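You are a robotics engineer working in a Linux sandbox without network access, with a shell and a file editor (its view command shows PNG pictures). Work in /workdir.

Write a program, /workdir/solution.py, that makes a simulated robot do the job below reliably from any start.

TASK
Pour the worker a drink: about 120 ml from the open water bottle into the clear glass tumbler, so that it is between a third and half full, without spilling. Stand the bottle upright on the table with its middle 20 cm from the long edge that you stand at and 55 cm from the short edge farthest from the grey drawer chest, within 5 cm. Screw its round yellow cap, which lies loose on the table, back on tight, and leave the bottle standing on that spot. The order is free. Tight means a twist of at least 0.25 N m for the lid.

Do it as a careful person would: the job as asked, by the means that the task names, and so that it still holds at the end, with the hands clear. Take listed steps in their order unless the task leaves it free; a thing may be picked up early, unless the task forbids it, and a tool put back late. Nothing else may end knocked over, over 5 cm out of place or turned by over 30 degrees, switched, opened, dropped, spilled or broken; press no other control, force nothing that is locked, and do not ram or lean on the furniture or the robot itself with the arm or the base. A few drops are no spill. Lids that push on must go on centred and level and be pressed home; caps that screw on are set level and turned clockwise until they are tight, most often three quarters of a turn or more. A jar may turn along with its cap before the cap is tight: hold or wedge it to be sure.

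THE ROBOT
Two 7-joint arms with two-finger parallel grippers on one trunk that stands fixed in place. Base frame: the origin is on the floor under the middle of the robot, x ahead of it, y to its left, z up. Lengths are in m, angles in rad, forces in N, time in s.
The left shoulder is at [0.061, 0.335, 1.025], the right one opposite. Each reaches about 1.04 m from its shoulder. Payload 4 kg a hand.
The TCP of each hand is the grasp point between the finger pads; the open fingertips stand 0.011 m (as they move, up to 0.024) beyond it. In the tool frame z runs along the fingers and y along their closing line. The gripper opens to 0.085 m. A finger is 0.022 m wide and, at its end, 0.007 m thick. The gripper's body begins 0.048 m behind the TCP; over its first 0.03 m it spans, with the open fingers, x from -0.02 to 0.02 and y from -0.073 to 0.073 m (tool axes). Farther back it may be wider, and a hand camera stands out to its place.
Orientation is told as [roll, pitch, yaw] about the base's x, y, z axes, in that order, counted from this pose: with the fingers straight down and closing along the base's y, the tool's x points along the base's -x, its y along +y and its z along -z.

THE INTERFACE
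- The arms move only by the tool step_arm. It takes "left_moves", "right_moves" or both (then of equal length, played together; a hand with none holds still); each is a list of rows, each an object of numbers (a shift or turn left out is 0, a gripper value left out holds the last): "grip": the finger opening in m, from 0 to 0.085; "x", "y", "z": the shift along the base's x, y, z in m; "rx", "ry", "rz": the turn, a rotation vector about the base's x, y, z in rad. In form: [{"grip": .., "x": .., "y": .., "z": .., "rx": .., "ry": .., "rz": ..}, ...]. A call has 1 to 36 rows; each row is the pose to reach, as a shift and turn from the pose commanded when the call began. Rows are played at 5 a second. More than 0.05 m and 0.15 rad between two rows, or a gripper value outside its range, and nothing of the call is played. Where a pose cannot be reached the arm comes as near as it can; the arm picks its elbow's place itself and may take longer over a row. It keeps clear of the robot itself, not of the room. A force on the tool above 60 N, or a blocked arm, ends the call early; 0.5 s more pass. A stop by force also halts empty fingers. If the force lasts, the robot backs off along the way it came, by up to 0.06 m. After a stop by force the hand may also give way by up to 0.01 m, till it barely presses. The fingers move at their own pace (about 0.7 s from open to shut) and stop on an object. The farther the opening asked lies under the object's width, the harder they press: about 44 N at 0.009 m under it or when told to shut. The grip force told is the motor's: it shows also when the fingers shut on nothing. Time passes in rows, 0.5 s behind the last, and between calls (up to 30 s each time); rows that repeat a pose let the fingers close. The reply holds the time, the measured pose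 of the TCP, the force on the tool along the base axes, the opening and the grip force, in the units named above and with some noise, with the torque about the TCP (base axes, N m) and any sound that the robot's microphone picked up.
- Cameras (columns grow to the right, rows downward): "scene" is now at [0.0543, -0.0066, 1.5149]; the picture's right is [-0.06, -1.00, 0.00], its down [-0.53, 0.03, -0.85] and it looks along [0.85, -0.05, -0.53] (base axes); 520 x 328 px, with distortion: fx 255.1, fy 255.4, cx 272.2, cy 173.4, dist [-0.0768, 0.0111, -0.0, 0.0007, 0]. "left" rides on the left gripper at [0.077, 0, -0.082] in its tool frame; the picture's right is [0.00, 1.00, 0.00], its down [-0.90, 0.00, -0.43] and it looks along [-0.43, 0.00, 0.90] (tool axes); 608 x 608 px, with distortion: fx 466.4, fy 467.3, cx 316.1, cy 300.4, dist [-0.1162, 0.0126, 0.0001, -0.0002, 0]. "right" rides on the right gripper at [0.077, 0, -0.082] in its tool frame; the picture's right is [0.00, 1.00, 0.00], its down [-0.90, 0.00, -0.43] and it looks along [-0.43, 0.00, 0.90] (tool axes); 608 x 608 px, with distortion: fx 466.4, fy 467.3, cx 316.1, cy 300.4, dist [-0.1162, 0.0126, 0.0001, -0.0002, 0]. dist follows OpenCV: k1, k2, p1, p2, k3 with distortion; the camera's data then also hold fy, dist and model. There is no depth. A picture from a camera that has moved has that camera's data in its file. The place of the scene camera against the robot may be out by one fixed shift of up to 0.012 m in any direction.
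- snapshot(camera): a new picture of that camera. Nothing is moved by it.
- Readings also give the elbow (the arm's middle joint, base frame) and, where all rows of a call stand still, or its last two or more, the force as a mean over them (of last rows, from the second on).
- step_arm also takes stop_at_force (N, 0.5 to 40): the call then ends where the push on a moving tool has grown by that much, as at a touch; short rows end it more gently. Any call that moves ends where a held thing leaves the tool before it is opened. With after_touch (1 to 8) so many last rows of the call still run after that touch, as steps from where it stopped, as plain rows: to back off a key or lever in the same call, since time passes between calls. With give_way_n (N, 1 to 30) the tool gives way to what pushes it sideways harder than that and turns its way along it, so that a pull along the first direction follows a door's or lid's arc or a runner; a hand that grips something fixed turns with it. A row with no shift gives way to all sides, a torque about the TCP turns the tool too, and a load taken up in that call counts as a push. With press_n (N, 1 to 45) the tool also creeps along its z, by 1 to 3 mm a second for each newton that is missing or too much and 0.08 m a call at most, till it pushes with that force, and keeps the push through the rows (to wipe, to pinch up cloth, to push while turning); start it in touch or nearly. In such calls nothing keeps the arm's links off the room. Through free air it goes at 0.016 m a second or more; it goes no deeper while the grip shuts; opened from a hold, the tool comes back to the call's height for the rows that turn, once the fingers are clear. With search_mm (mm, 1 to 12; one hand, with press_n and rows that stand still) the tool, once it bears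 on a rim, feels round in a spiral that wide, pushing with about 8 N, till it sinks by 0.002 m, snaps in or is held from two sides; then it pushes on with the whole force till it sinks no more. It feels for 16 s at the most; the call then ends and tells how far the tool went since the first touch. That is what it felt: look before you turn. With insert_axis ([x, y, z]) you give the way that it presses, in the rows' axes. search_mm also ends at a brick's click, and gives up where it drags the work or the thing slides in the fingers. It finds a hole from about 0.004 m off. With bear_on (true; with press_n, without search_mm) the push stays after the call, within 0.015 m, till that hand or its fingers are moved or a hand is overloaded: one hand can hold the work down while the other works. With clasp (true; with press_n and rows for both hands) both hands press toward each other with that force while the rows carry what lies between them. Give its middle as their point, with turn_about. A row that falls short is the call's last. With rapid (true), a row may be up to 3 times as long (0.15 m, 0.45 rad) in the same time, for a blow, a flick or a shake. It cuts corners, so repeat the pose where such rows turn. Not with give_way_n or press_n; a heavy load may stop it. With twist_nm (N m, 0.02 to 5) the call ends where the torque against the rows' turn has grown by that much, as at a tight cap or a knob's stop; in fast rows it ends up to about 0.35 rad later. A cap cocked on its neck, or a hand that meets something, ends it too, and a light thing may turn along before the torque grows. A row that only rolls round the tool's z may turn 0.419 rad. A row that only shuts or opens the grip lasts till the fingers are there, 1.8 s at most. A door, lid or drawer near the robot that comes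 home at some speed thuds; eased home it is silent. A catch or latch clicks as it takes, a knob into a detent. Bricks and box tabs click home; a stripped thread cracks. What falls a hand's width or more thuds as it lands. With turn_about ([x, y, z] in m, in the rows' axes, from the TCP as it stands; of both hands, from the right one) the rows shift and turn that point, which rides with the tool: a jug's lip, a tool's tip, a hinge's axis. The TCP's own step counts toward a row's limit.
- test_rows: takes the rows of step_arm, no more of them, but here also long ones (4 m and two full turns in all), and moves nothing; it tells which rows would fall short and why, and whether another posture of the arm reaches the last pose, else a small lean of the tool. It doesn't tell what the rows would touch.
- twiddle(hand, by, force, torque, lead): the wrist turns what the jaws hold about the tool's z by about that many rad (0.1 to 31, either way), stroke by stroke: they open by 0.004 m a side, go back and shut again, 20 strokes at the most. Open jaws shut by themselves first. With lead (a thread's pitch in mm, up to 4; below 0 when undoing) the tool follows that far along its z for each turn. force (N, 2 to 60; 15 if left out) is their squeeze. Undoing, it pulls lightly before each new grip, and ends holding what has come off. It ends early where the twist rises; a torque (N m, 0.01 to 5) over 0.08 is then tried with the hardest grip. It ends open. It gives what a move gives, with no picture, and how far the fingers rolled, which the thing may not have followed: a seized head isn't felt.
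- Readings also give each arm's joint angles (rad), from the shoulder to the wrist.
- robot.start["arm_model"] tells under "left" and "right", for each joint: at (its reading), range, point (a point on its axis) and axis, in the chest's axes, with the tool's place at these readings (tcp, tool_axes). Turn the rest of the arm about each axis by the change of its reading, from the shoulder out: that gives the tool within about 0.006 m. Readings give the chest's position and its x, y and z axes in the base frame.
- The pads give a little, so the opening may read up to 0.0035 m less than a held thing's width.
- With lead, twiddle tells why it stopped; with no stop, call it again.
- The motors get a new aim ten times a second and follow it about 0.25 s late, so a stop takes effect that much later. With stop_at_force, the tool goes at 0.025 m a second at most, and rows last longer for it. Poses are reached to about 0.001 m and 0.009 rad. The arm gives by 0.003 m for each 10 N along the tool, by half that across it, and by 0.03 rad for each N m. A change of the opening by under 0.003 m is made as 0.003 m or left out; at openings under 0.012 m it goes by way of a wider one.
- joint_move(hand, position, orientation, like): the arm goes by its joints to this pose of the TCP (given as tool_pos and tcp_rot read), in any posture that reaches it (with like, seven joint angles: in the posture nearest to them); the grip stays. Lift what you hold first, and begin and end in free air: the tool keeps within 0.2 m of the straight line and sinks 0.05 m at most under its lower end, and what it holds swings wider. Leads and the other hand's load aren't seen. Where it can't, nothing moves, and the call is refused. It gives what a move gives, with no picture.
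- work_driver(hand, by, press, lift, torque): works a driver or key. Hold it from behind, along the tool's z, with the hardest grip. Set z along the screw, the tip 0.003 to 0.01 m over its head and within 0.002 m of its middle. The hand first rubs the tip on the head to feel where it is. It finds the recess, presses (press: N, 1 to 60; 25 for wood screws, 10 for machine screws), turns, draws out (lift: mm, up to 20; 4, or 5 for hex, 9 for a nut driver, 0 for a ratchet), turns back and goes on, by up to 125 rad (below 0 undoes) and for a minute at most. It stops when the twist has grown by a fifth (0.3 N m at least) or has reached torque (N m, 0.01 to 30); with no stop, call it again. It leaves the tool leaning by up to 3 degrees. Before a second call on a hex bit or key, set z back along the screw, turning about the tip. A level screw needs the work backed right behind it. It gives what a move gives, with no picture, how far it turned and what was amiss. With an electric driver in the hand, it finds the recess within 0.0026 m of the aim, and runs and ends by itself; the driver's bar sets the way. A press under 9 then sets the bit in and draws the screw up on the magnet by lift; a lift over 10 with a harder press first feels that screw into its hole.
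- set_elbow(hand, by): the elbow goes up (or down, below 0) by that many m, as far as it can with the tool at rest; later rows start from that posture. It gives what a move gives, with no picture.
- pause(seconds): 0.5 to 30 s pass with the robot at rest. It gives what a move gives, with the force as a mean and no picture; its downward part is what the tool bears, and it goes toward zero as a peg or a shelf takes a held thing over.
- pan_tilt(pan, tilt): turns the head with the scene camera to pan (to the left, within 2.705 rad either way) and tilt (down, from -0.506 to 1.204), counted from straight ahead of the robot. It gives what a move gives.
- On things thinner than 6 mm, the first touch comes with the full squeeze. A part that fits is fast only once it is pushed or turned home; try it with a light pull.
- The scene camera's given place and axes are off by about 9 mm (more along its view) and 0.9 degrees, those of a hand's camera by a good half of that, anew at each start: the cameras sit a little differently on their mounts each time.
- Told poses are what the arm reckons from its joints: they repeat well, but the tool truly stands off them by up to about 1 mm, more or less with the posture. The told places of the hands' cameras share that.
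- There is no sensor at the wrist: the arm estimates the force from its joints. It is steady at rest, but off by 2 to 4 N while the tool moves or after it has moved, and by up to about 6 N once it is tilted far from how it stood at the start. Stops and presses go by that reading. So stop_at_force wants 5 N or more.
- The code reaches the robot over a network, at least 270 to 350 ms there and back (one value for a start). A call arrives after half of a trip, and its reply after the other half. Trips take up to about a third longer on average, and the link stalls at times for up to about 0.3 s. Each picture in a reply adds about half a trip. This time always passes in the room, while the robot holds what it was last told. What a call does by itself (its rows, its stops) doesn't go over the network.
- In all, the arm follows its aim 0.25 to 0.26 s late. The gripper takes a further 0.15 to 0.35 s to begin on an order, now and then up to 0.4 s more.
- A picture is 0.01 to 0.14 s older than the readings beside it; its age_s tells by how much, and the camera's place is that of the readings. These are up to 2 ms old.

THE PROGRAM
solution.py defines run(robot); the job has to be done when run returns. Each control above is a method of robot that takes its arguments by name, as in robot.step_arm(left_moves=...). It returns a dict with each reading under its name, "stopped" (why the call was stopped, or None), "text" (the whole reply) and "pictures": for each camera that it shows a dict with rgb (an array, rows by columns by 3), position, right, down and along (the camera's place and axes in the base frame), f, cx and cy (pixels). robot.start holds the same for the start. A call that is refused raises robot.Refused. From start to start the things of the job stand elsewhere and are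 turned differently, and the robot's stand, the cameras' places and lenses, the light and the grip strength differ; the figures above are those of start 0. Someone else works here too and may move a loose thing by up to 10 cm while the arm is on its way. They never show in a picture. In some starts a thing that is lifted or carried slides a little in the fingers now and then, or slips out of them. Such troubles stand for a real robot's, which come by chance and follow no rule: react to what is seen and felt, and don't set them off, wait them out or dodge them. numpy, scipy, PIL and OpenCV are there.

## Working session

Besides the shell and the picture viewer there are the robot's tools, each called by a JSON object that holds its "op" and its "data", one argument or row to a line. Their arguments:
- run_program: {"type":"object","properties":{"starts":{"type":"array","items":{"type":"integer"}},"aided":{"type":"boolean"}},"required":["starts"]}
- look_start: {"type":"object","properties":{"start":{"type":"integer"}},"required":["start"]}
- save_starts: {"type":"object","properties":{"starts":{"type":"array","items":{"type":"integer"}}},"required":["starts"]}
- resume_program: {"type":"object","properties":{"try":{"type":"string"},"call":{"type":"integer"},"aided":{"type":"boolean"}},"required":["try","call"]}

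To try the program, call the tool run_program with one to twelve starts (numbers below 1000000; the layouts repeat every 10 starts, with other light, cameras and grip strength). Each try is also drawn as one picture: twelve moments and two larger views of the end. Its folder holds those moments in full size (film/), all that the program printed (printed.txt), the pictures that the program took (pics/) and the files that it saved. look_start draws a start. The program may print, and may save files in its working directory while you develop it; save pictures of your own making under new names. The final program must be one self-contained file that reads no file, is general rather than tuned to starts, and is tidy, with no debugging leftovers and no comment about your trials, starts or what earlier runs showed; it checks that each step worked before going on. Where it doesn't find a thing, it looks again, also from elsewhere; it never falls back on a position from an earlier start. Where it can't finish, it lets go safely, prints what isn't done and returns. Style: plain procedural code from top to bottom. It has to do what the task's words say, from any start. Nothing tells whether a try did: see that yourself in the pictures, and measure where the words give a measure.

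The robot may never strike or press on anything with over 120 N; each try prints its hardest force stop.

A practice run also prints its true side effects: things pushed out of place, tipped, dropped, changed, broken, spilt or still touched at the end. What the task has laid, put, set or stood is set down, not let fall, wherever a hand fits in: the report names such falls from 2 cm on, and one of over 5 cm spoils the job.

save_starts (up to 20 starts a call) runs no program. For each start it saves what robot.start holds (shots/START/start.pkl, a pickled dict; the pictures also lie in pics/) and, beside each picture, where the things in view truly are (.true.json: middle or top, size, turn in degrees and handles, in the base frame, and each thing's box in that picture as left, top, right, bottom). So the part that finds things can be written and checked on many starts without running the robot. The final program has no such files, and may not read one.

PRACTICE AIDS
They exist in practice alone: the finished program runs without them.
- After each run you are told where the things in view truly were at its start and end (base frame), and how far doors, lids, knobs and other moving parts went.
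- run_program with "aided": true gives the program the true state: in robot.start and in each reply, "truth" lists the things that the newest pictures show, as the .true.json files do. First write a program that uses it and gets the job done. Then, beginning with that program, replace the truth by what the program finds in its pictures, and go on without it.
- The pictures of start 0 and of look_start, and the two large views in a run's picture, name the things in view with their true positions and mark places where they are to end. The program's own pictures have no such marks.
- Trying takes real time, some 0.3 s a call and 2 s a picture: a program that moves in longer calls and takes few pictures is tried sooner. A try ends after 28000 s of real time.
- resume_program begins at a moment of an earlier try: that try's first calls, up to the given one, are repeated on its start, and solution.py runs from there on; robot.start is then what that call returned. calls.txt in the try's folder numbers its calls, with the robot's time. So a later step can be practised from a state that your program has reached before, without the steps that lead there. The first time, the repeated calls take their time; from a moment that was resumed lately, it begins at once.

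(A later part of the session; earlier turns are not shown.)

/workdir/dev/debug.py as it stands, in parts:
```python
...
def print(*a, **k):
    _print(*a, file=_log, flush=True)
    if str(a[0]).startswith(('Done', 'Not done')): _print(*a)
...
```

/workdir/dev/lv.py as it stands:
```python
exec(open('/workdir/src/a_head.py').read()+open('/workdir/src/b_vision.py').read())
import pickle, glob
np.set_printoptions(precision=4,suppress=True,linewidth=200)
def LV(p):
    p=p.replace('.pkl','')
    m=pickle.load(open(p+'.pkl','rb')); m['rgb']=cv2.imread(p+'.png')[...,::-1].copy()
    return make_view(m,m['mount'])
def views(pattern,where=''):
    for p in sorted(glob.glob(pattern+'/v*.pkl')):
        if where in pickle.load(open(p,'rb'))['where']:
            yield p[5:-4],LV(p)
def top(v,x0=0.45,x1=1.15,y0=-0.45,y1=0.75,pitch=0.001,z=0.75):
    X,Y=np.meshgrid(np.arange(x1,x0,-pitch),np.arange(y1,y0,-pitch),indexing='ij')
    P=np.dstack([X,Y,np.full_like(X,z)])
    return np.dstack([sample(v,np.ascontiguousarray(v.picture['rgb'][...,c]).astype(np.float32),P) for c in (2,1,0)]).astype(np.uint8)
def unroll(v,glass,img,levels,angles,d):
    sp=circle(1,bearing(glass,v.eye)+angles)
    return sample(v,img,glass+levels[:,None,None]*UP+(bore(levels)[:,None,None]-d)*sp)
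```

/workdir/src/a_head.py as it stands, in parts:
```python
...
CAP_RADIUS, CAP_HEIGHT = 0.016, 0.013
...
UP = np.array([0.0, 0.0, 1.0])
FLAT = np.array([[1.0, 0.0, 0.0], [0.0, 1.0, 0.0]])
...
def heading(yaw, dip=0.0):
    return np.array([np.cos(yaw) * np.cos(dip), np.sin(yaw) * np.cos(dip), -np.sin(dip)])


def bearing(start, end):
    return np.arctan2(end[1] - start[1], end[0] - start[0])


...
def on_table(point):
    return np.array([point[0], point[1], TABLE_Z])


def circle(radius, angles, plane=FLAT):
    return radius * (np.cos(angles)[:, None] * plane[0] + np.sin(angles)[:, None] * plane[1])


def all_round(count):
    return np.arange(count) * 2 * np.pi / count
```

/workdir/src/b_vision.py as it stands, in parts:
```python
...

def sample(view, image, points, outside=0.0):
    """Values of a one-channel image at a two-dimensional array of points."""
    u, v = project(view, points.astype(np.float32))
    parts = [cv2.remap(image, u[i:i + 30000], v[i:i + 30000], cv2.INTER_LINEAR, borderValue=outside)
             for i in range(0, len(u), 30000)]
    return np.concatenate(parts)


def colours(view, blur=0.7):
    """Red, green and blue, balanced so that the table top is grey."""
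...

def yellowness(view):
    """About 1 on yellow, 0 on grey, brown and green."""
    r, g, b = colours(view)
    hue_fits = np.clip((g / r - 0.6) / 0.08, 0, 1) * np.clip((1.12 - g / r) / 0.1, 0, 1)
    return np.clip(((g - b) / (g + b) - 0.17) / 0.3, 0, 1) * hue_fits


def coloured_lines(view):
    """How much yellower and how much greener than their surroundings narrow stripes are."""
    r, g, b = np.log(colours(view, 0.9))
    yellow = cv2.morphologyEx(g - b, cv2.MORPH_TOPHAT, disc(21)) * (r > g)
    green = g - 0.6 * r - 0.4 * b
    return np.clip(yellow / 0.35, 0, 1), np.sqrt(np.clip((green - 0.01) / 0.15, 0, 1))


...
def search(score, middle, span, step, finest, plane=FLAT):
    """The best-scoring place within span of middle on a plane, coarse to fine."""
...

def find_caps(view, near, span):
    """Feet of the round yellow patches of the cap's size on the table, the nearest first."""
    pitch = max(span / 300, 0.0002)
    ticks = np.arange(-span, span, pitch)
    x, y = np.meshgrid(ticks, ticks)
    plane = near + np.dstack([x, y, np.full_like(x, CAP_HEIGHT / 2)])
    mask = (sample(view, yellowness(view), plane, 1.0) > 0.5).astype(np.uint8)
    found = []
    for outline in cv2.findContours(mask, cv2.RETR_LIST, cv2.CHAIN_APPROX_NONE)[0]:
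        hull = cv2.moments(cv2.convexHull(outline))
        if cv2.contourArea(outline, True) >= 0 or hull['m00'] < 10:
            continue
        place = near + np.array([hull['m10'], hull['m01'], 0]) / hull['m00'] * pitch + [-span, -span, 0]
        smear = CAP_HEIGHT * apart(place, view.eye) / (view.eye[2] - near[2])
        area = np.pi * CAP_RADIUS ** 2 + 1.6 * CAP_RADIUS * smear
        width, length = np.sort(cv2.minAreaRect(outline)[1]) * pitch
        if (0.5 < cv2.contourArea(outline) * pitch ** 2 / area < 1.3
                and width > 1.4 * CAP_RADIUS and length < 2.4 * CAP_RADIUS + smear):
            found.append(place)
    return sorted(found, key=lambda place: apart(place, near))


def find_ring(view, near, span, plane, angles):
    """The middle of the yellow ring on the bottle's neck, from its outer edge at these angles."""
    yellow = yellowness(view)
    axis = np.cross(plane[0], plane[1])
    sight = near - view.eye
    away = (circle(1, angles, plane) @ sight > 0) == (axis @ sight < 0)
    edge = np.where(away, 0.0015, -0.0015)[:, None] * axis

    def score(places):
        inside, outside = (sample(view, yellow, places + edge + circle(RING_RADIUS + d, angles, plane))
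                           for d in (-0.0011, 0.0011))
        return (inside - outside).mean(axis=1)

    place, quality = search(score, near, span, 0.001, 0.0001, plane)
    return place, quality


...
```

View /workdir/pics/m.png

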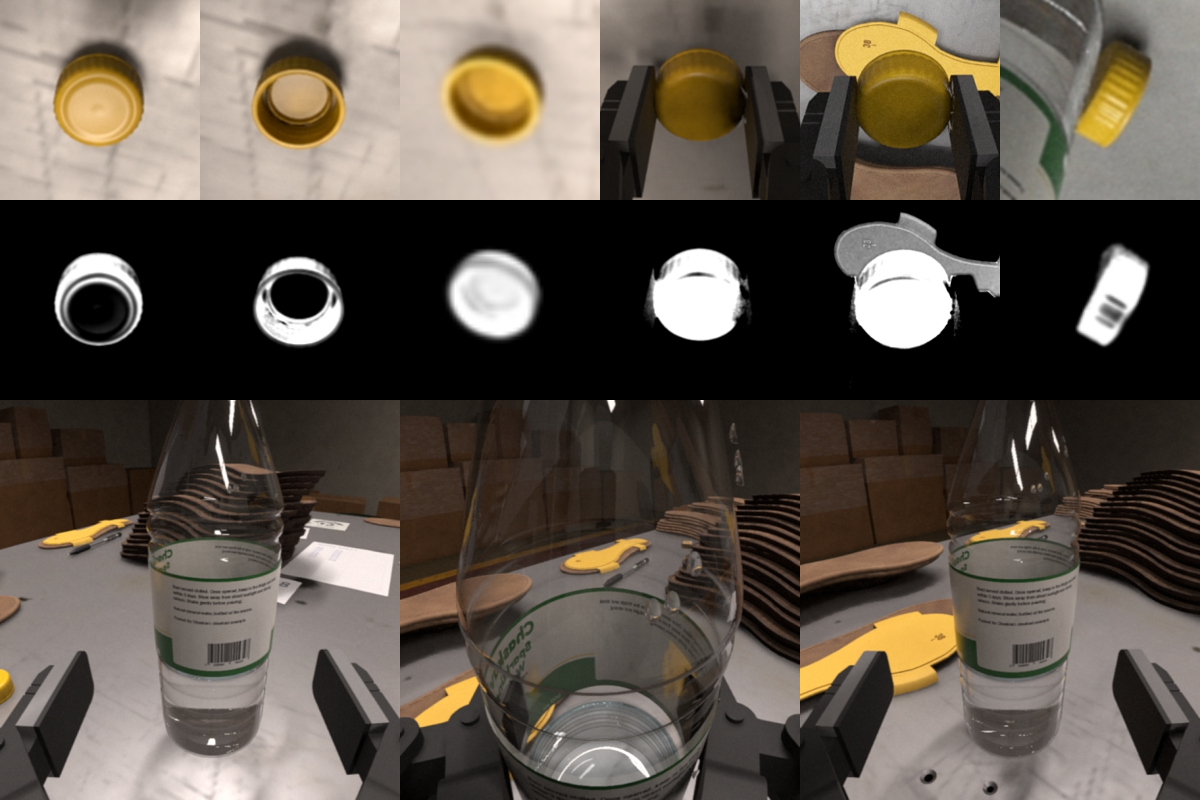

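```bash
cd /workdir; python3 - <<'E'
b=open('src/b_vision.py').read()
i=b.index('def yellowness'); j=b.index('def coloured_lines')
b=b[:i]+'''def yellowness(view):
    """About 1 on deep yellow, 0 on grey, brown and green."""
    r, g, b = colours(view)
    hue_fits = np.clip((g / r - 0.45) / 0.1, 0, 1) * np.clip((1.15 - g / r) / 0.1, 0, 1)
    return np.clip(((g - b) / (g + b) - 0.1) / 0.5, 0, 1) * hue_fits


'''+b[j:]
i=b.index('def find_caps'); j=b.index('def find_ring')
b=b[:i]+'''def cap_outline(view, middle, axis):
    """Points along the cap's outline as this camera sees it, and the outward directions there."""
    sight = middle - view.eye
    distance = np.linalg.norm(sight)
    plane = plane_across(sight)
    rim = circle(CAP_RADIUS, all_round(48), plane_across(axis))
    rims = np.concatenate([rim + CAP_HEIGHT / 2 * axis, rim - CAP_HEIGHT / 2 * axis])
    drawn = rims @ plane.T / (1 + rims @ sight / distance ** 2)[:, None]
    hull = cv2.convexHull(drawn.astype(np.float32))[:, 0]
    hull = np.vstack([hull, hull[:1]])
    way = np.r_[0, np.cumsum(np.linalg.norm(np.diff(hull, axis=0), axis=1))]
    points = np.column_stack([np.interp(np.arange(48) * way[-1] / 48, way, column) for column in hull.T]) @ plane
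    outward = np.cross(np.roll(points, -1, axis=0) - np.roll(points, 1, axis=0), sight)
    outward *= np.sign(np.sum(outward * points)) / np.linalg.norm(outward, axis=1, keepdims=True)
    return points, outward


def fit_cap(view, yellow, near, axis, span, plane=FLAT):
    """The middle of a cap with this axis whose outline best bounds a yellow patch."""
    outline, outward = cap_outline(view, near, axis)
    gap = 0.0007 + 1.5 * np.linalg.norm(near - view.eye) / view.picture['f']

    def score(places):
        inside, outside = (sample(view, yellow, places + outline + d * outward, 1.0) for d in (-gap, gap))
        return np.sqrt(np.clip(inside - outside, 0, 1)).mean(axis=1) ** 2

    return search(score, near, span, 0.001, 0.0001, plane)


def resting(foot, axis):
    """The middle of a cap that lies flat or stands on edge there."""
    return on_table(foot) + (CAP_HEIGHT / 2 if abs(axis[2]) > 0.5 else CAP_RADIUS) * UP


def fit_resting_cap(views, middles, yaws):
    """The axis, flat or on edge at one of the yaws, that fits these views best, and each view's fit."""
    yellows = [yellowness(view) for view in views]

    def fits(axis):
        height = resting(middles[0], axis)[2]
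        return axis, [fit_cap(view, yellow, along_sight(view, middle, height), axis, 0.006)
                      for view, yellow, middle in zip(views, yellows, middles)]

    return max(map(fits, [UP] + [heading(yaw) for yaw in yaws]), key=lambda fit: sum(q for _, q in fit[1]))


def find_cap(view, near, span):
    """The middle of the cap, however it rests on the table."""
    pitch = 0.001
    x, y = np.meshgrid(*[np.arange(-span, span, pitch)] * 2)
    plane = on_table(near) + np.dstack([x, y, np.full_like(x, 0.01)])
    deep = sample(view, yellowness(view), plane) ** 2
    patch = cv2.GaussianBlur(deep, (0, 0), 0.011 / pitch) - cv2.GaussianBlur(deep, (0, 0), 0.02 / pitch)
    peaks = np.argwhere((patch == cv2.dilate(patch, np.ones((25, 25)))) & (patch > 0.02))
    peaks = sorted(map(tuple, peaks), key=lambda peak: -patch[peak])[:8]
    found = [fit_resting_cap([view], [plane[peak]], all_round(16)[:8])[1][0] for peak in peaks]
    return max(found, key=lambda fit: fit[1], default=(near, 0.0))


def hollowness(view, middle):
    """How much darker than its rim the far side of a flat cap's upper face is."""
    green = np.log(colours(view)[1])
    face = middle + CAP_HEIGHT / 2 * UP
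    far = bearing(view.eye, middle) + np.linspace(-1.0, 1.0, 21)
    rim, inside = (sample(view, green, face + np.array([circle(radius, far) for radius in radii]))
                   for radii in ((0.0143, 0.015), (0.0115, 0.0125)))
    return float(np.median(rim.max(axis=0) - inside.mean(axis=0)))


'''+b[j:]
b=b.replace('''def sample(view''','''def along_sight(view, point, height):
    """The point at another height that this camera sees in the same place."""
    return view.eye + (point - view.eye) * (height - view.eye[2]) / (point[2] - view.eye[2])


def sample(view''')
open('src/b_vision.py','w').write(b)
a=open('src/a_head.py').read()
a=a.replace('''def circle(''','''def plane_across(axis):
    """Two unit vectors square to each other and to the axis."""
    return np.linalg.svd([axis])[2][1:]


def circle(''')
open('src/a_head.py','w').write(a)
E
cat > /tmp/b.py <<'E'
exec(open('dev/lv.py').read())
import time
seen=set()
for r in ('runs/009*','runs/01[012]*'):
  for n,v in views(r):
    m=v.picture; w=m['where'].split('/')[-1]
    if w not in ('look_round','sight_cap','fetch_cap','pick_cap'): continue
    t=m['truth'].get('lid'); key=(n[:10],w,m['hand'],str(t and t['centre']),tuple(np.round(v.eye,1)))
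    if key in seen: continue
    seen.add(key); t0=time.time()
    near,span=((np.array([0.8,v.eye[1],0.75]),0.4) if w=='look_round' else (on_table(t['centre']),0.13))
    p,q=find_cap(v,near,span); t1=time.time()-t0
    if q>0.15 or t: print(n[:3]+n[9:],w[:5],t and t['tilt'],(p-t['centre'])*1000//0.1/10 if t else p,'q%.2f'%q,'h%.2f'%hollowness(v,p),'%.1fs'%t1)
E
python3 /tmp/b.py
```

```text
0090/v001 look_ None [0.8017 0.2277 0.766 ] q0.49 h-0.15 0.3s
0090/v002 look_ None [0.8186 0.2128 0.766 ] q0.44 h-0.11 0.2s
0090/v003 sight 0 [1.8 1.2 0.5] q0.44 h-0.11 0.0s
0090/v004 sight 0 [ 0.1 -0.8  0.5] q0.47 h-0.14 0.1s
0090/v005 sight 0 [-2.8  1.3  0.5] q0.43 h-0.26 0.0s
0090/v006 pick_ 0 [-9.9  1.2  9.9] q0.12 h0.00 0.0s
0090/v007 fetch 90 [-1.7  4.2 -0.1] q0.46 h-0.03 0.0s
0090/v010 look_ None [ 1.0607 -0.5354  0.766 ] q0.23 h-0.06 0.2s
0090/v011 look_ None [0.8197 0.0026 0.766 ] q0.47 h-0.07 0.2s
0090/v012 look_ 90 [ 7.3 16.6 -0.1] q0.06 h-0.01 0.1s
0090/v013 look_ None [0.896  0.8914 0.766 ] q0.34 h-0.06 0.2s
0090/v014 look_ None [ 1.0611 -0.5363  0.766 ] q0.24 h-0.05 0.2s
0090/v015 look_ None [0.8145 0.0032 0.766 ] q0.40 h-0.06 0.2s
0100/v001 look_ None [0.8015 0.2278 0.766 ] q0.48 h-0.14 0.3s
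0100/v002 look_ None [0.8186 0.2127 0.766 ] q0.44 h-0.11 0.2s
0100/v003 sight 0 [-2.1  1.2  0.5] q0.44 h-0.12 0.0s
0100/v004 sight 0 [-0.2 -1.   0.5] q0.51 h-0.10 0.1s
0100/v005 sight 0 [2.5 0.3 0.5] q0.60 h-0.12 0.1s
0100/v006 pick_ 0 [1.5 1.2 0.5] q0.60 h-0.07 0.0s
0100/v007 fetch 0 [1.5 0.9 0.5] q0.72 h-0.19 0.1s
0111/v001 look_ None [0.7135 0.2166 0.766 ] q0.52 h-0.12 0.2s
0111/v002 look_ 0 [ 246.  -746.6    9.9] q0.25 h-0.04 0.2s
0111/v003 look_ 0 [-7.1 -6.6  9.9] q0.36 h-0.02 0.2s
0111/v004 look_ 0 [ 242.5 -749.     9.9] q0.25 h-0.04 0.2s
0111/v005 look_ None [0.812  0.8842 0.766 ] q0.24 h-0.11 0.3s
0111/v006 look_ None [0.7128 0.2189 0.766 ] q0.63 h-0.15 0.1s
0111/v051 look_ None [ 0.9657 -0.527   0.766 ] q0.25 h-0.03 0.2s
0112/v001 look_ None [0.7655 0.2213 0.766 ] q0.59 h-0.12 0.3s
0112/v002 look_ None [0.7602 0.2031 0.766 ] q0.46 h-0.11 0.2s
0112/v003 sight 0 [-1.3  1.   0.5] q0.69 h-0.16 0.0s
0112/v004 sight 0 [-2.3  0.7  0.5] q0.84 h-0.10 0.1s
0112/v005 sight 0 [-1.9 -0.9  0.5] q0.78 h-0.05 0.1s
0112/v006 pick_ 0 [-0.8 -0.5  0.5] q0.78 h-0.02 0.0s
0112/v007 fetch 0 [0.2 0.3 0.5] q0.74 h-0.09 0.1s
0121/v001 look_ None [0.7125 0.2162 0.766 ] q0.50 h-0.13 0.3s
0121/v002 look_ 0 [ 245.  -746.4    9.9] q0.26 h-0.04 0.3s
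0121/v003 sight 0 [ 1.6 -4.8  0.5] q0.38 h-0.12 0.0s
0121/v004 sight 0 [ 5.5 -0.2  0.5] q0.57 h-0.12 0.1s
0121/v005 sight 0 [1.5 4.4 0.5] q0.50 h-0.11 0.1s
0121/v006 pick_ 0 [ 1.7 -0.7  0.5] q0.45 h-0.08 0.0s
0121/v007 fetch 0 [ 1.5 -0.1  0.5] q0.55 h-0.18 0.1s
0121/v047 sight 0 [-1.7  0.   0.5] q0.17 h-0.05 0.1s
0121/v048 sight 0 [ 0.6 -1.1  0.5] q0.43 h0.11 0.1s
0121/v049 sight 0 [ 1.4 -0.1  0.5] q0.49 h-0.09 0.1s
0121/v050 pick_ 0 [ 1.7 -0.6  0.5] q0.43 h-0.04 0.1s
0121/v052 sight 180 [ 2.3 -0.4  0.5] q0.22 h0.37 0.1s
0121/v053 look_ 180 [-8.4  0.8  9.9] q0.54 h0.55 0.3s
0121/v054 sight 180 [ 2.1 -0.3  0.5] q0.22 h0.65 0.1s
0122/v001 look_ None [0.7655 0.2222 0.766 ] q0.58 h-0.12 0.3s
0122/v002 look_ None [0.7592 0.2042 0.766 ] q0.53 h-0.12 0.2s
0122/v003 sight 0 [-0.9  0.9  0.5] q0.69 h-0.14 0.0s
0122/v004 sight 0 [-2.3  0.5  0.5] q0.83 h-0.10 0.1s
0122/v005 sight 0 [-2.1 -1.1  0.5] q0.77 h-0.06 0.1s
0122/v006 pick_ 0 [-0.6 -0.6  0.5] q0.78 h-0.03 0.0s
0122/v007 fetch 0 [-0.1  0.2  0.5] q0.74 h-0.10 0.1s
0122/v053 sight 0 [-3.7 -0.3  0.5] q0.40 h-0.01 0.1s
0122/v054 sight 0 [-1.5 -0.8  0.5] q0.85 h0.01 0.1s
0122/v055 sight 0 [-0.7 -0.4  0.5] q0.82 h-0.03 0.1s
0122/v056 pick_ 0 [-1.3 -0.3  0.5] q0.84 h0.01 0.1s
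0122/v064 look_ 0 [ 326.3 -796.  -224.1] q0.21 h-0.02 0.1s
0122/v065 look_ 0 [ 322.9 -789.8 -224.1] q0.24 h-0.06 0.2s
0122/v066 look_ 0 [ 121.9 -319.1 -240. ] q0.00 h-0.00 0.1s
0122/v067 look_ 0 [ 324.  -789.4 -224.1] q0.24 h-0.06 0.2s
```

```bash
cd /workdir; wc -l src/*.py dev/*.py; cat src/a_head.py; cat src/b_vision.py
```

```text
   78 src/a_head.py
  294 src/b_vision.py
  200 src/c_arm.py
  587 src/d_job.py
  106 dev/base.py
   46 dev/debug.py
   25 dev/e1.py
   58 dev/e2.py
   61 dev/e3.py
   24 dev/e4.py
   14 dev/e5.py
   10 dev/inhand.py
   18 dev/lv.py
   22 dev/s.py
    6 dev/tv.py
 1549 total
"""Pour a drink from the water bottle, screw its cap on and stand it on its spot.

The left hand fetches the cap to where the right hand can reach it from above,
then takes the bottle from the side and pours while the right hand's camera
watches the water level.  The left hand holds the bottle on the table while the
right one screws the cap on, and finally stands it on the spot.
"""
from types import SimpleNamespace

import cv2
import numpy as np
from scipy.optimize import least_squares
from scipy.spatial.transform import Rotation

# The job.  The drawer chest is at the table's right end, so the spot is
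# measured from the left edge.
DRINK_ML = 120.0
SPOT_FROM_FRONT = 0.20
SPOT_FROM_LEFT = 0.55
TWIST = 0.42

# The things, in m; heights count from the table top.
TABLE_Z = 0.75
BOTTLE_RADIUS, BOTTLE_HEIGHT = 0.032, 0.213
LABEL_BOTTOM, LABEL_TOP = 0.0605, 0.1115
RING_RADIUS, RING_HEIGHT = 0.016, 0.2005
MOUTH_RADIUS = 0.011
CAP_RADIUS, CAP_HEIGHT = 0.016, 0.013
GLASS_RADIUS, GLASS_HEIGHT, GLASS_FLOOR = 0.039, 0.092, 0.0115
BORE_AT_FLOOR, BORE_AT_RIM, GLASS_WALL = 0.0315, 0.036, 0.003

UP = np.array([0.0, 0.0, 1.0])
FLAT = np.array([[1.0, 0.0, 0.0], [0.0, 1.0, 0.0]])


class Unable(Exception):
    """A step could not be done."""


# ---------------------------------------------------------------- geometry

def turn(vector):
    return Rotation.from_rotvec(vector).as_matrix()


def turn_between(start, end):
    return Rotation.from_matrix(end @ start.T).as_rotvec()


def heading(yaw, dip=0.0):
    return np.array([np.cos(yaw) * np.cos(dip), np.sin(yaw) * np.cos(dip), -np.sin(dip)])


def bearing(start, end):
    return np.arctan2(end[1] - start[1], end[0] - start[0])


def apart(a, b):
    """Distance in the plane of the table."""
    return np.linalg.norm((np.asarray(a) - b)[..., :2], axis=-1)


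def on_table(point):
    return np.array([point[0], point[1], TABLE_Z])


def plane_across(axis):
    """Two unit vectors square to each other and to the axis."""
    return np.linalg.svd([axis])[2][1:]


def circle(radius, angles, plane=FLAT):
    return radius * (np.cos(angles)[:, None] * plane[0] + np.sin(angles)[:, None] * plane[1])


def all_round(count):
    return np.arange(count) * 2 * np.pi / count


# ---------------------------------------------------------------- pictures

def make_view(picture, mount):
    """A picture with its camera, corrected by the mount's shift and turn."""
    axes = np.column_stack([picture['right'], picture['down'], picture['along']])
    return SimpleNamespace(
        picture=picture,
        eye=np.asarray(picture['position']) + axes @ mount[:3],
        axes=axes @ turn(mount[3:]))


def project(view, points):
    lens = view.picture
    k1, k2, p1, p2, k3 = (float(k) for k in lens['dist'])
    local = (points - view.eye.astype(points.dtype)) @ view.axes.astype(points.dtype)
    depth = np.maximum(local[..., 2], 1e-3)
    x, y = np.clip(local[..., 0] / depth, -1.2, 1.2), np.clip(local[..., 1] / depth, -1.2, 1.2)
    r2 = x * x + y * y
    scale = 1 + r2 * (k1 + r2 * (k2 + r2 * k3))
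    u = x * scale + 2 * p1 * x * y + p2 * (r2 + 2 * x * x)
    v = y * scale + 2 * p2 * x * y + p1 * (r2 + 2 * y * y)
    return float(lens['f']) * u + float(lens['cx']), float(lens['fy']) * v + float(lens['cy'])


def along_sight(view, point, height):
    """The point at another height that this camera sees in the same place."""
    return view.eye + (point - view.eye) * (height - view.eye[2]) / (point[2] - view.eye[2])


def sample(view, image, points, outside=0.0):
    """Values of a one-channel image at a two-dimensional array of points."""
    u, v = project(view, points.astype(np.float32))
    parts = [cv2.remap(image, u[i:i + 30000], v[i:i + 30000], cv2.INTER_LINEAR, borderValue=outside)
             for i in range(0, len(u), 30000)]
    return np.concatenate(parts)


def colours(view, blur=0.7):
    """Red, green and blue, balanced so that the table top is grey."""
    rgb = cv2.GaussianBlur(np.asarray(view.picture['rgb'], np.float32), (0, 0), blur) + 6
    some = rgb[::6, ::6].reshape(-1, 3)
    grey = some[(some[:, 1] > np.median(some[:, 1])) & (some.max(axis=1) < 1.35 * some.min(axis=1))]
    if len(grey) > 100:
        rgb /= np.median(grey / grey[:, 1:2], axis=0)
    return cv2.split(rgb)


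def disc(size):
    return cv2.getStructuringElement(cv2.MORPH_ELLIPSE, (size, size))


def yellowness(view):
    """About 1 on deep yellow, 0 on grey, brown and green."""
    r, g, b = colours(view)
    hue_fits = np.clip((g / r - 0.45) / 0.1, 0, 1) * np.clip((1.15 - g / r) / 0.1, 0, 1)
    return np.clip(((g - b) / (g + b) - 0.1) / 0.5, 0, 1) * hue_fits


def coloured_lines(view):
    """How much yellower and how much greener than their surroundings narrow stripes are."""
    r, g, b = np.log(colours(view, 0.9))
    yellow = cv2.morphologyEx(g - b, cv2.MORPH_TOPHAT, disc(21)) * (r > g)
    green = g - 0.6 * r - 0.4 * b
    return np.clip(yellow / 0.35, 0, 1), np.sqrt(np.clip((green - 0.01) / 0.15, 0, 1))


def dark_lines(view):
    """Near 1 on thin lines that are darker than both their sides."""
    grey = sum(colours(view)) / 3
    filled = cv2.morphologyEx(grey, cv2.MORPH_CLOSE, disc(13))
    return np.sqrt(np.clip((1 - grey / filled - 0.04) / 0.6, 0, 1))


def bare_table(view):
    """1 where the picture is bright and grey like the table top."""
    r, g, b = colours(view, 1.0)
    bright = g > 0.4 * np.percentile(g, 85)
    return (bright & (np.hypot(np.log(r / g), np.log(b / g)) < 0.17)).astype(np.float32)


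def search(score, middle, span, step, finest, plane=FLAT):
    """The best-scoring place within span of middle on a plane, coarse to fine."""
    while True:
        ticks = np.arange(-round(span / step), round(span / step) + 1) * step
        a, b = (t.reshape(-1, 1, 1) for t in np.meshgrid(ticks, ticks))
        places = (middle + a * plane[0] + b * plane[1]).astype(np.float32)
        scores = np.concatenate([score(places[i:i + 8000]) for i in range(0, len(places), 8000)])
        middle = places[np.argmax(scores), 0].astype(float)
        if step <= finest:
            return middle, float(scores.max())
        span, step = 1.5 * step, step / 4


# ---------------------------------------------------------------- finding things

def find_front_edge(view):
    """A point of the table's near long edge and the direction from it into the table."""
    table = bare_table(view)
    best = (0.0, None, None)
    offsets = np.arange(-0.25, 0.45, 0.003)
    lengths = np.linspace(-0.22, 0.22, 60)
    for yaw in np.radians(np.arange(-15, 15.1, 0.5)):
        inward, along = heading(yaw), heading(yaw + np.pi / 2)
        lines = on_table(view.eye) + offsets[:, None, None] * inward + lengths[None, :, None] * along
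        share = sample(view, table, lines, 0.5).mean(axis=1)
        step = np.convolve(share, np.r_[np.ones(4), -np.ones(4)] / 4, 'valid')
        i = np.argmax(step)
        if step[i] > best[0]:
            best = (step[i], on_table(view.eye) + (offsets[i + 3] + 0.0015) * inward, inward)
    return best[1:] if best[0] > 0.4 else None


def find_left_edge(view, front, inward):
    """The corner where the table's left short edge meets its near long edge."""
    table = bare_table(view)
    along = np.cross(UP, inward)
    offsets = (view.eye - front) @ along + np.arange(-0.3, 0.55, 0.003)
    depths = np.linspace(0.03, 0.45, 70)
    lines = front + offsets[:, None, None] * along + depths[None, :, None] * inward
    share = sample(view, table, lines, 0.3).mean(axis=1)
    step = np.convolve(share, np.r_[-np.ones(12) / 12, np.ones(4) / 4], 'valid')
    i = np.argmax(step)
    if step[i] < 0.4 or share[i + 6:i + 16].mean() > 0.25:
        return None
    return front + (offsets[i + 3] + 0.0015) * along


def find_glass(view, near, span):
    """The tumbler's foot, from the dark line of its rim."""
    lines = dark_lines(view)
    lift = (GLASS_HEIGHT - 0.001) * UP

    def score(places):
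        angles = all_round(24 if len(places) > 2000 else 72)
        on, inside, outside = (sample(view, lines, places + lift + circle(GLASS_RADIUS + d, angles))
                               for d in (0, -0.006, 0.006))
        ridge = np.clip(on - np.maximum(inside, outside), 0, 1)
        return np.sqrt(ridge + 0.02).mean(axis=1) ** 2

    place, quality = search(score, near, span, 0.002, 0.0002)
    return place, quality


def find_bottle(view, near, span):
    """The standing bottle's foot, from the yellow on its neck and the green lines of its label."""
    yellow, green = coloured_lines(view)
    front = bearing(near, view.eye) + np.linspace(-1.2, 1.2, 13)
    label = circle(BOTTLE_RADIUS, front)

    def green_at(places, height):
        return sample(view, green, places + label + height * UP)

    def score(places):
        top = green_at(places, LABEL_TOP) - green_at(places, LABEL_TOP + 0.004)
        bottom = green_at(places, LABEL_BOTTOM + 0.0015) - green_at(places, LABEL_BOTTOM - 0.003)
        neck = places + RING_HEIGHT * UP
        ring = (sample(view, yellow, neck + circle(RING_RADIUS - 0.0005, front))
                - sample(view, yellow, neck + circle(RING_RADIUS + 0.005, front) - 0.004 * UP))
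        parts = np.clip([top.mean(axis=1), bottom.mean(axis=1), ring.mean(axis=1)], 0, 1)
        return parts.sum(axis=0) - 0.8 * parts.max(axis=0)

    place, quality = search(score, near, span, 0.002, 0.0005)
    return place, quality


def find_label_top(view, foot, axes):
    """How far a held bottle has slid along its axis, from the dark green line on top of its label."""
    r, g, _ = np.log(colours(view, 1.5))
    green = g - 1.3 * r
    axis = axes[:, 0]
    arc = circle(BOTTLE_RADIUS, np.linspace(-0.6, 0.6, 25), np.array([-axes[:, 2], axes[:, 1]]))

    def score(places):
        on, above, below = (sample(view, green, places + arc + d * axis) for d in (0, 0.0025, -0.0025))
        return np.clip(on - np.maximum(above, below), 0, 0.4).mean(axis=1)

    place, quality = search(score, foot + LABEL_TOP * axis, 0.018, 0.0005, 0.0005, axes.T[:2])
    return (place - foot) @ axis - LABEL_TOP, quality


def cap_outline(view, middle, axis):
    """Points along the cap's outline as this camera sees it, and the outward directions there."""
    sight = middle - view.eye
    distance = np.linalg.norm(sight)
    plane = plane_across(sight)
    rim = circle(CAP_RADIUS, all_round(48), plane_across(axis))
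    rims = np.concatenate([rim + CAP_HEIGHT / 2 * axis, rim - CAP_HEIGHT / 2 * axis])
    drawn = rims @ plane.T / (1 + rims @ sight / distance ** 2)[:, None]
    hull = cv2.convexHull(drawn.astype(np.float32))[:, 0]
    hull = np.vstack([hull, hull[:1]])
    way = np.r_[0, np.cumsum(np.linalg.norm(np.diff(hull, axis=0), axis=1))]
    points = np.column_stack([np.interp(np.arange(48) * way[-1] / 48, way, column) for column in hull.T]) @ plane
    outward = np.cross(np.roll(points, -1, axis=0) - np.roll(points, 1, axis=0), sight)
    outward *= np.sign(np.sum(outward * points)) / np.linalg.norm(outward, axis=1, keepdims=True)
    return points, outward


def fit_cap(view, yellow, near, axis, span, plane=FLAT):
    """The middle of a cap with this axis whose outline best bounds a yellow patch."""
    outline, outward = cap_outline(view, near, axis)
    gap = 0.0007 + 1.5 * np.linalg.norm(near - view.eye) / view.picture['f']

    def score(places):
        inside, outside = (sample(view, yellow, places + outline + d * outward, 1.0) for d in (-gap, gap))
        return np.sqrt(np.clip(inside - outside, 0, 1)).mean(axis=1) ** 2

    return search(score, near, span, 0.001, 0.0001, plane)


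def resting(foot, axis):
    """The middle of a cap that lies flat or stands on edge there."""
    return on_table(foot) + (CAP_HEIGHT / 2 if abs(axis[2]) > 0.5 else CAP_RADIUS) * UP


def fit_resting_cap(views, middles, yaws):
    """The axis, flat or on edge at one of the yaws, that fits these views best, and each view's fit."""
    yellows = [yellowness(view) for view in views]

    def fits(axis):
        height = resting(middles[0], axis)[2]
        return axis, [fit_cap(view, yellow, along_sight(view, middle, height), axis, 0.006)
                      for view, yellow, middle in zip(views, yellows, middles)]

    return max(map(fits, [UP] + [heading(yaw) for yaw in yaws]), key=lambda fit: sum(q for _, q in fit[1]))


def find_cap(view, near, span):
    """The middle of the cap, however it rests on the table."""
    pitch = 0.001
    x, y = np.meshgrid(*[np.arange(-span, span, pitch)] * 2)
    plane = on_table(near) + np.dstack([x, y, np.full_like(x, 0.01)])
    deep = sample(view, yellowness(view), plane) ** 2
    patch = cv2.GaussianBlur(deep, (0, 0), 0.011 / pitch) - cv2.GaussianBlur(deep, (0, 0), 0.02 / pitch)
    peaks = np.argwhere((patch == cv2.dilate(patch, np.ones((25, 25)))) & (patch > 0.02))
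    peaks = sorted(map(tuple, peaks), key=lambda peak: -patch[peak])[:8]
    found = [fit_resting_cap([view], [plane[peak]], all_round(16)[:8])[1][0] for peak in peaks]
    return max(found, key=lambda fit: fit[1], default=(near, 0.0))


def hollowness(view, middle):
    """How much darker than its rim the far side of a flat cap's upper face is."""
    green = np.log(colours(view)[1])
    face = middle + CAP_HEIGHT / 2 * UP
    far = bearing(view.eye, middle) + np.linspace(-1.0, 1.0, 21)
    rim, inside = (sample(view, green, face + np.array([circle(radius, far) for radius in radii]))
                   for radii in ((0.0143, 0.015), (0.0115, 0.0125)))
    return float(np.median(rim.max(axis=0) - inside.mean(axis=0)))


def find_ring(view, near, span, plane, angles):
    """The middle of the yellow ring on the bottle's neck, from its outer edge at these angles."""
    yellow = yellowness(view)
    axis = np.cross(plane[0], plane[1])
    sight = near - view.eye
    away = (circle(1, angles, plane) @ sight > 0) == (axis @ sight < 0)
    edge = np.where(away, 0.0015, -0.0015)[:, None] * axis

    def score(places):
        inside, outside = (sample(view, yellow, places + edge + circle(RING_RADIUS + d, angles, plane))
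                           for d in (-0.0011, 0.0011))
        return (inside - outside).mean(axis=1)

    place, quality = search(score, near, span, 0.001, 0.0001, plane)
    return place, quality


def bore(level):
    share = (level - GLASS_FLOOR) / (GLASS_HEIGHT - GLASS_FLOOR)
    return BORE_AT_FLOOR + share * (BORE_AT_RIM - BORE_AT_FLOOR)


def millilitres(level):
    low, high = BORE_AT_FLOOR, bore(level)
    return 1e6 * np.pi / 3 * (level - GLASS_FLOOR) * (low * low + low * high + high * high)


def find_level(view, glass):
    """Height of the water in the tumbler, from the bluish disc of its surface."""
    r, g, b = colours(view, 1.0)
    tint = np.log((g + b) / (2 * r))
    levels = np.arange(GLASS_FLOOR, GLASS_HEIGHT - 0.01, 0.00025)
    middles = glass + levels[:, None, None] * UP
    radii = bore(levels)[:, None, None] + GLASS_WALL
    steps = []
    for side in (0, np.pi):
        spokes = circle(1, bearing(glass, view.eye) + side + np.linspace(-0.9, 0.9, 41))
        step = np.mean([sample(view, tint, middles + (radii - d) * spokes)
                        - sample(view, tint, middles + (radii + d) * spokes)
                        for d in (0.001, 0.002, 0.003, 0.004)], axis=0)
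        steps.append(np.clip(step, -0.08, 0.08).mean(axis=1))
    contrast = (steps[0] + steps[1] + np.minimum(*steps)) / 3
    best = np.argmax(contrast)
    return levels[best], contrast[best]
```

```bash
cd /workdir; cat src/c_arm.py
```

```text
# ---------------------------------------------------------------- the hands

FINGERS_DOWN = np.diag([-1.0, 1.0, -1.0])
CAMERA_PLACE, CAMERA_LEAN = np.array([0.077, 0.0, -0.082]), 0.444
WRIST_LENGTH = 0.31
FINGERTIP = 0.0235          # beyond the TCP, at the cap's width
OPEN = 0.085
SIDE = {'left': 1, 'right': -1}


def level_hand(yaw, dip=0.0):
    """Tool axes pointing along yaw, with the camera on top."""
    z, y = heading(yaw, dip), heading(yaw - np.pi / 2)
    return np.column_stack([np.cross(y, z), y, z])


def hanging_hand(yaw=0.0, lean=0.0, roll=0.0):
    """Tool axes pointing down and leaning along yaw, with the camera behind before the roll."""
    return level_hand(yaw, np.pi / 2 - lean) @ turn((np.pi + roll) * UP)


# Ready poses above everything on the table: place, tool axes and the joint angles to come near.
POSTURES = {
    ('left', 'hanging'): ([0.48, 0.33, 1.12], hanging_hand(0, 0, -0.8), [0, 0.3, 0, 1.35, 0, 1.5, 2.3]),
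    ('left', 'level'): ([0.58, 0.16, 1.10], level_hand(-0.35, 0.45), [0.35, 0.3, 0, 2.1, 0, -0.4, 0]),
    ('right', 'hanging'): ([0.46, -0.36, 1.12], hanging_hand(0, 0, 0.9), [0, 0.3, 0, 1.35, 0, 1.5, 2.3]),
    ('right', 'level'): ([0.58, -0.16, 1.10], level_hand(0.35, 0.45), [0.35, 0.3, 0, 2.1, 0, -0.4, 0]),
    ('right', 'watching'): ([0.52, -0.42, 1.10], hanging_hand(0.9, 0.2), [-0.2, 0.4, 0, 1.4, 0, 1.3, -2.0]),
}


def order(job, control, **arguments):
    """Runs one control of the robot and keeps its readings."""
    job.readings = getattr(job.robot, control)(**arguments)
    return job.readings['stopped']


def tool(job, hand):
    axes = Rotation.from_euler('xyz', job.readings[hand + '_tcp_rot']).as_matrix() @ FINGERS_DOWN
    return np.array(job.readings[hand + '_tool_pos']), axes


def look(job, hand):
    return make_view(job.robot.snapshot(camera=hand)['pictures'][hand], job.mount[hand])


def follow(job, hand, poses, **options):
    """Plays poses, one a row; returns why the arm stopped, or None."""
    for first in range(0, len(poses), 36):
        place, axes = tool(job, hand)
        rows = [dict(zip(('x', 'y', 'z', 'rx', 'ry', 'rz'), np.r_[p - place, turn_between(axes, r)].tolist()))
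                for p, r in poses[first:first + 36]]
        stopped = order(job, 'step_arm', **{hand + '_moves': rows}, **options)
        if stopped:
            return stopped
    return None


def between(start, end, shares):
    swing = turn_between(start[1], end[1])
    return [(start[0] + s * (end[0] - start[0]), turn(s * swing) @ start[1]) for s in shares]


def eased(count):
    t = np.arange(1, count + 1) / count
    return t * t * (3 - 2 * t)


def move(job, hand, place, axes, pace=0.04, **options):
    """A straight move that starts and ends softly; pace is its longest row."""
    start = tool(job, hand)
    length = max(np.linalg.norm(place - start[0]), 0.3 * np.linalg.norm(turn_between(start[1], axes)))
    return follow(job, hand, between(start, (place, axes), eased(int(1.5 * length / pace) + 1)), **options)


def move_exactly(job, hand, place, axes, pace=0.04, within=0.0006):
    for _ in range(4):
        stopped = move(job, hand, place, axes, pace)
        if stopped or np.linalg.norm(tool(job, hand)[0] - place) < within:
            break
    return stopped


def set_grip(job, hand, opening):
    order(job, 'step_arm', **{hand + '_moves': [{'grip': opening}] * 4})


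def holds(job, hand, width):
    return abs(job.readings[hand + '_opening'] - width) < 0.2 * width and job.readings[hand + '_grip_force'] > 4


def stretch(job, hand, place, axes):
    """Distance from the shoulder to the wrist; the arm manages 0.25 to 0.735."""
    return np.linalg.norm(place - WRIST_LENGTH * axes[:, 2] - job.shoulder[hand])


def hand_balls(job, hand, opening):
    """The hand and a bottle in it as balls: middle in the tool's frame, and radius."""
    balls = [(0, 0, -0.085, 0.04), (0.077, 0, -0.095, 0.03), (0.06, 0.03, -0.17, 0.03), (0.06, -0.03, -0.17, 0.03)]
    balls += [(0, 0, -z, 0.048) for z in (0.13, 0.19, 0.25, 0.31)]
    for side in (-1, 1):
        balls += [(0, side * (opening / 2 + 0.001), z, 0.011) for z in (0.01, -0.01)]
        balls += [(0, side * (0.3 * opening + 0.031), z, 0.017) for z in (-0.035, -0.06)]
    if hand == job.carrier:
        balls += [(*(job.hold + [h, 0, 0]), BOTTLE_RADIUS) for h in (0.015, 0.05, 0.09, 0.13)]
    return np.array(balls)


def clearance(job, hand, poses, opening, bottle=True):
    """The least gap between the hand at these poses and the tumbler and the standing bottle."""
    balls = hand_balls(job, hand, opening)
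    middles = np.array([place + balls[:, :3] @ axes.T for place, axes in poses])
    things = [(job.glass, GLASS_RADIUS, GLASS_HEIGHT)]
    if bottle and hand != job.carrier:
        things += [(job.bottle, BOTTLE_RADIUS, 0.16), (job.bottle, 0.022, BOTTLE_HEIGHT)]
    gaps = [np.hypot(np.maximum(apart(middles, foot) - radius, 0), np.maximum(middles[..., 2] - TABLE_Z - height, 0))
            - balls[:, 3] for foot, radius, height in things if foot is not None]
    return np.min(gaps) if gaps else 1.0


def depth_on_table(job, place):
    return (place - job.corner) @ job.inward


def raised(job, hand, pose, height):
    """The pose lifted to a height above the table, and drawn in as far as the arm needs."""
    place, axes = pose
    place = np.array([place[0], place[1], max(place[2], TABLE_Z + height)])
    while stretch(job, hand, place, axes) > 0.725:
        place = place + 0.005 * heading(bearing(place, job.shoulder[hand]))
    return place, axes


def travel(job, hand, place, axes, pace=0.04):
    """Moves round or over the tumbler and the bottle where they are in the way."""
    start, end = tool(job, hand), (np.asarray(place, float), axes)
    routes = [[]]
    if job.corner is not None:
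        middle, half_turned = between(start, end, [0.5])[0]
        aside = heading(bearing(start[0], end[0]) + np.pi / 2)
        routes += [[(middle + shift * aside, half_turned)] for shift in (0.04, -0.04, 0.08, -0.08)
                   if 0.045 < depth_on_table(job, middle + shift * aside) < 0.22]
    for height in (0.14, 0.21, 0.27):
        high = [raised(job, hand, pose, height) for pose in (start, end)]
        routes += [high[:1], high[1:], high]

    def merit(rank):
        stops = [start, *routes[rank], end]
        poses = [pose for a, b in zip(stops, stops[1:]) for pose in between(a, b, np.linspace(0, 1, 25))]
        return min(clearance(job, hand, poses, job.readings[hand + '_opening']), 0.025) - 0.0005 * rank

    for stop in [*routes[max(range(len(routes)), key=merit)], end]:
        stopped = move(job, hand, *stop, pace)
        if stopped:
            return stopped
    if np.linalg.norm(tool(job, hand)[0] - end[0]) > 0.01:
        return 'the arm fell short'
    return None


def stand_by(job, hand, posture=None):
    """Brings an empty hand to a ready pose, by default that of its present posture."""
    place, axes, _ = POSTURES[hand, job.posture[hand]]
    travel(job, hand, place, axes)
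    if posture not in (None, job.posture[hand]):
        place, axes, joints = POSTURES[hand, posture]
        angles = Rotation.from_matrix(axes @ FINGERS_DOWN).as_euler('xyz').tolist()
        order(job, 'joint_move', hand=hand, position=place, orientation=angles, like=joints)
        job.posture[hand] = posture


def take_posture(job, hand, posture):
    if job.posture[hand] != posture:
        stand_by(job, hand, posture)


def calibrate(job, hand, sightings):
    """The place of a thing seen with the hand rolled several ways, or None if the views disagree.

    Each sighting is a view and the point found in it.  All that this camera has seen so far
    also tells how it sits on its mount.  Across the picture a sighting is the more exact, since
    that doesn't depend on the thing's height.
    """
    groups = job.sightings[hand] + [[(view.picture, np.array(project(view, point)), point) for view, point in sightings]]

    def misfit(unknowns):
        errors = [unknowns[:3] / 0.003, unknowns[3:6] / 0.005]
        for group, (x, y) in zip(groups, unknowns[6:].reshape(-1, 2)):
            for picture, pixel, point in group:
                seen = project(make_view(picture, unknowns[:6]), np.array([x, y, point[2]]))
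                errors.append((seen - pixel) / [1.0, 3.0])
        return np.concatenate(errors)

    fit = least_squares(misfit, np.concatenate([job.mount[hand]] + [group[0][2][:2] for group in groups]), x_scale=0.001)
    if np.abs(fit.fun).max() > 5:
        return None
    job.sightings[hand], job.mount[hand] = groups, fit.x[:6]
    return np.array([*fit.x[-2:], sightings[0][1][2]])
```

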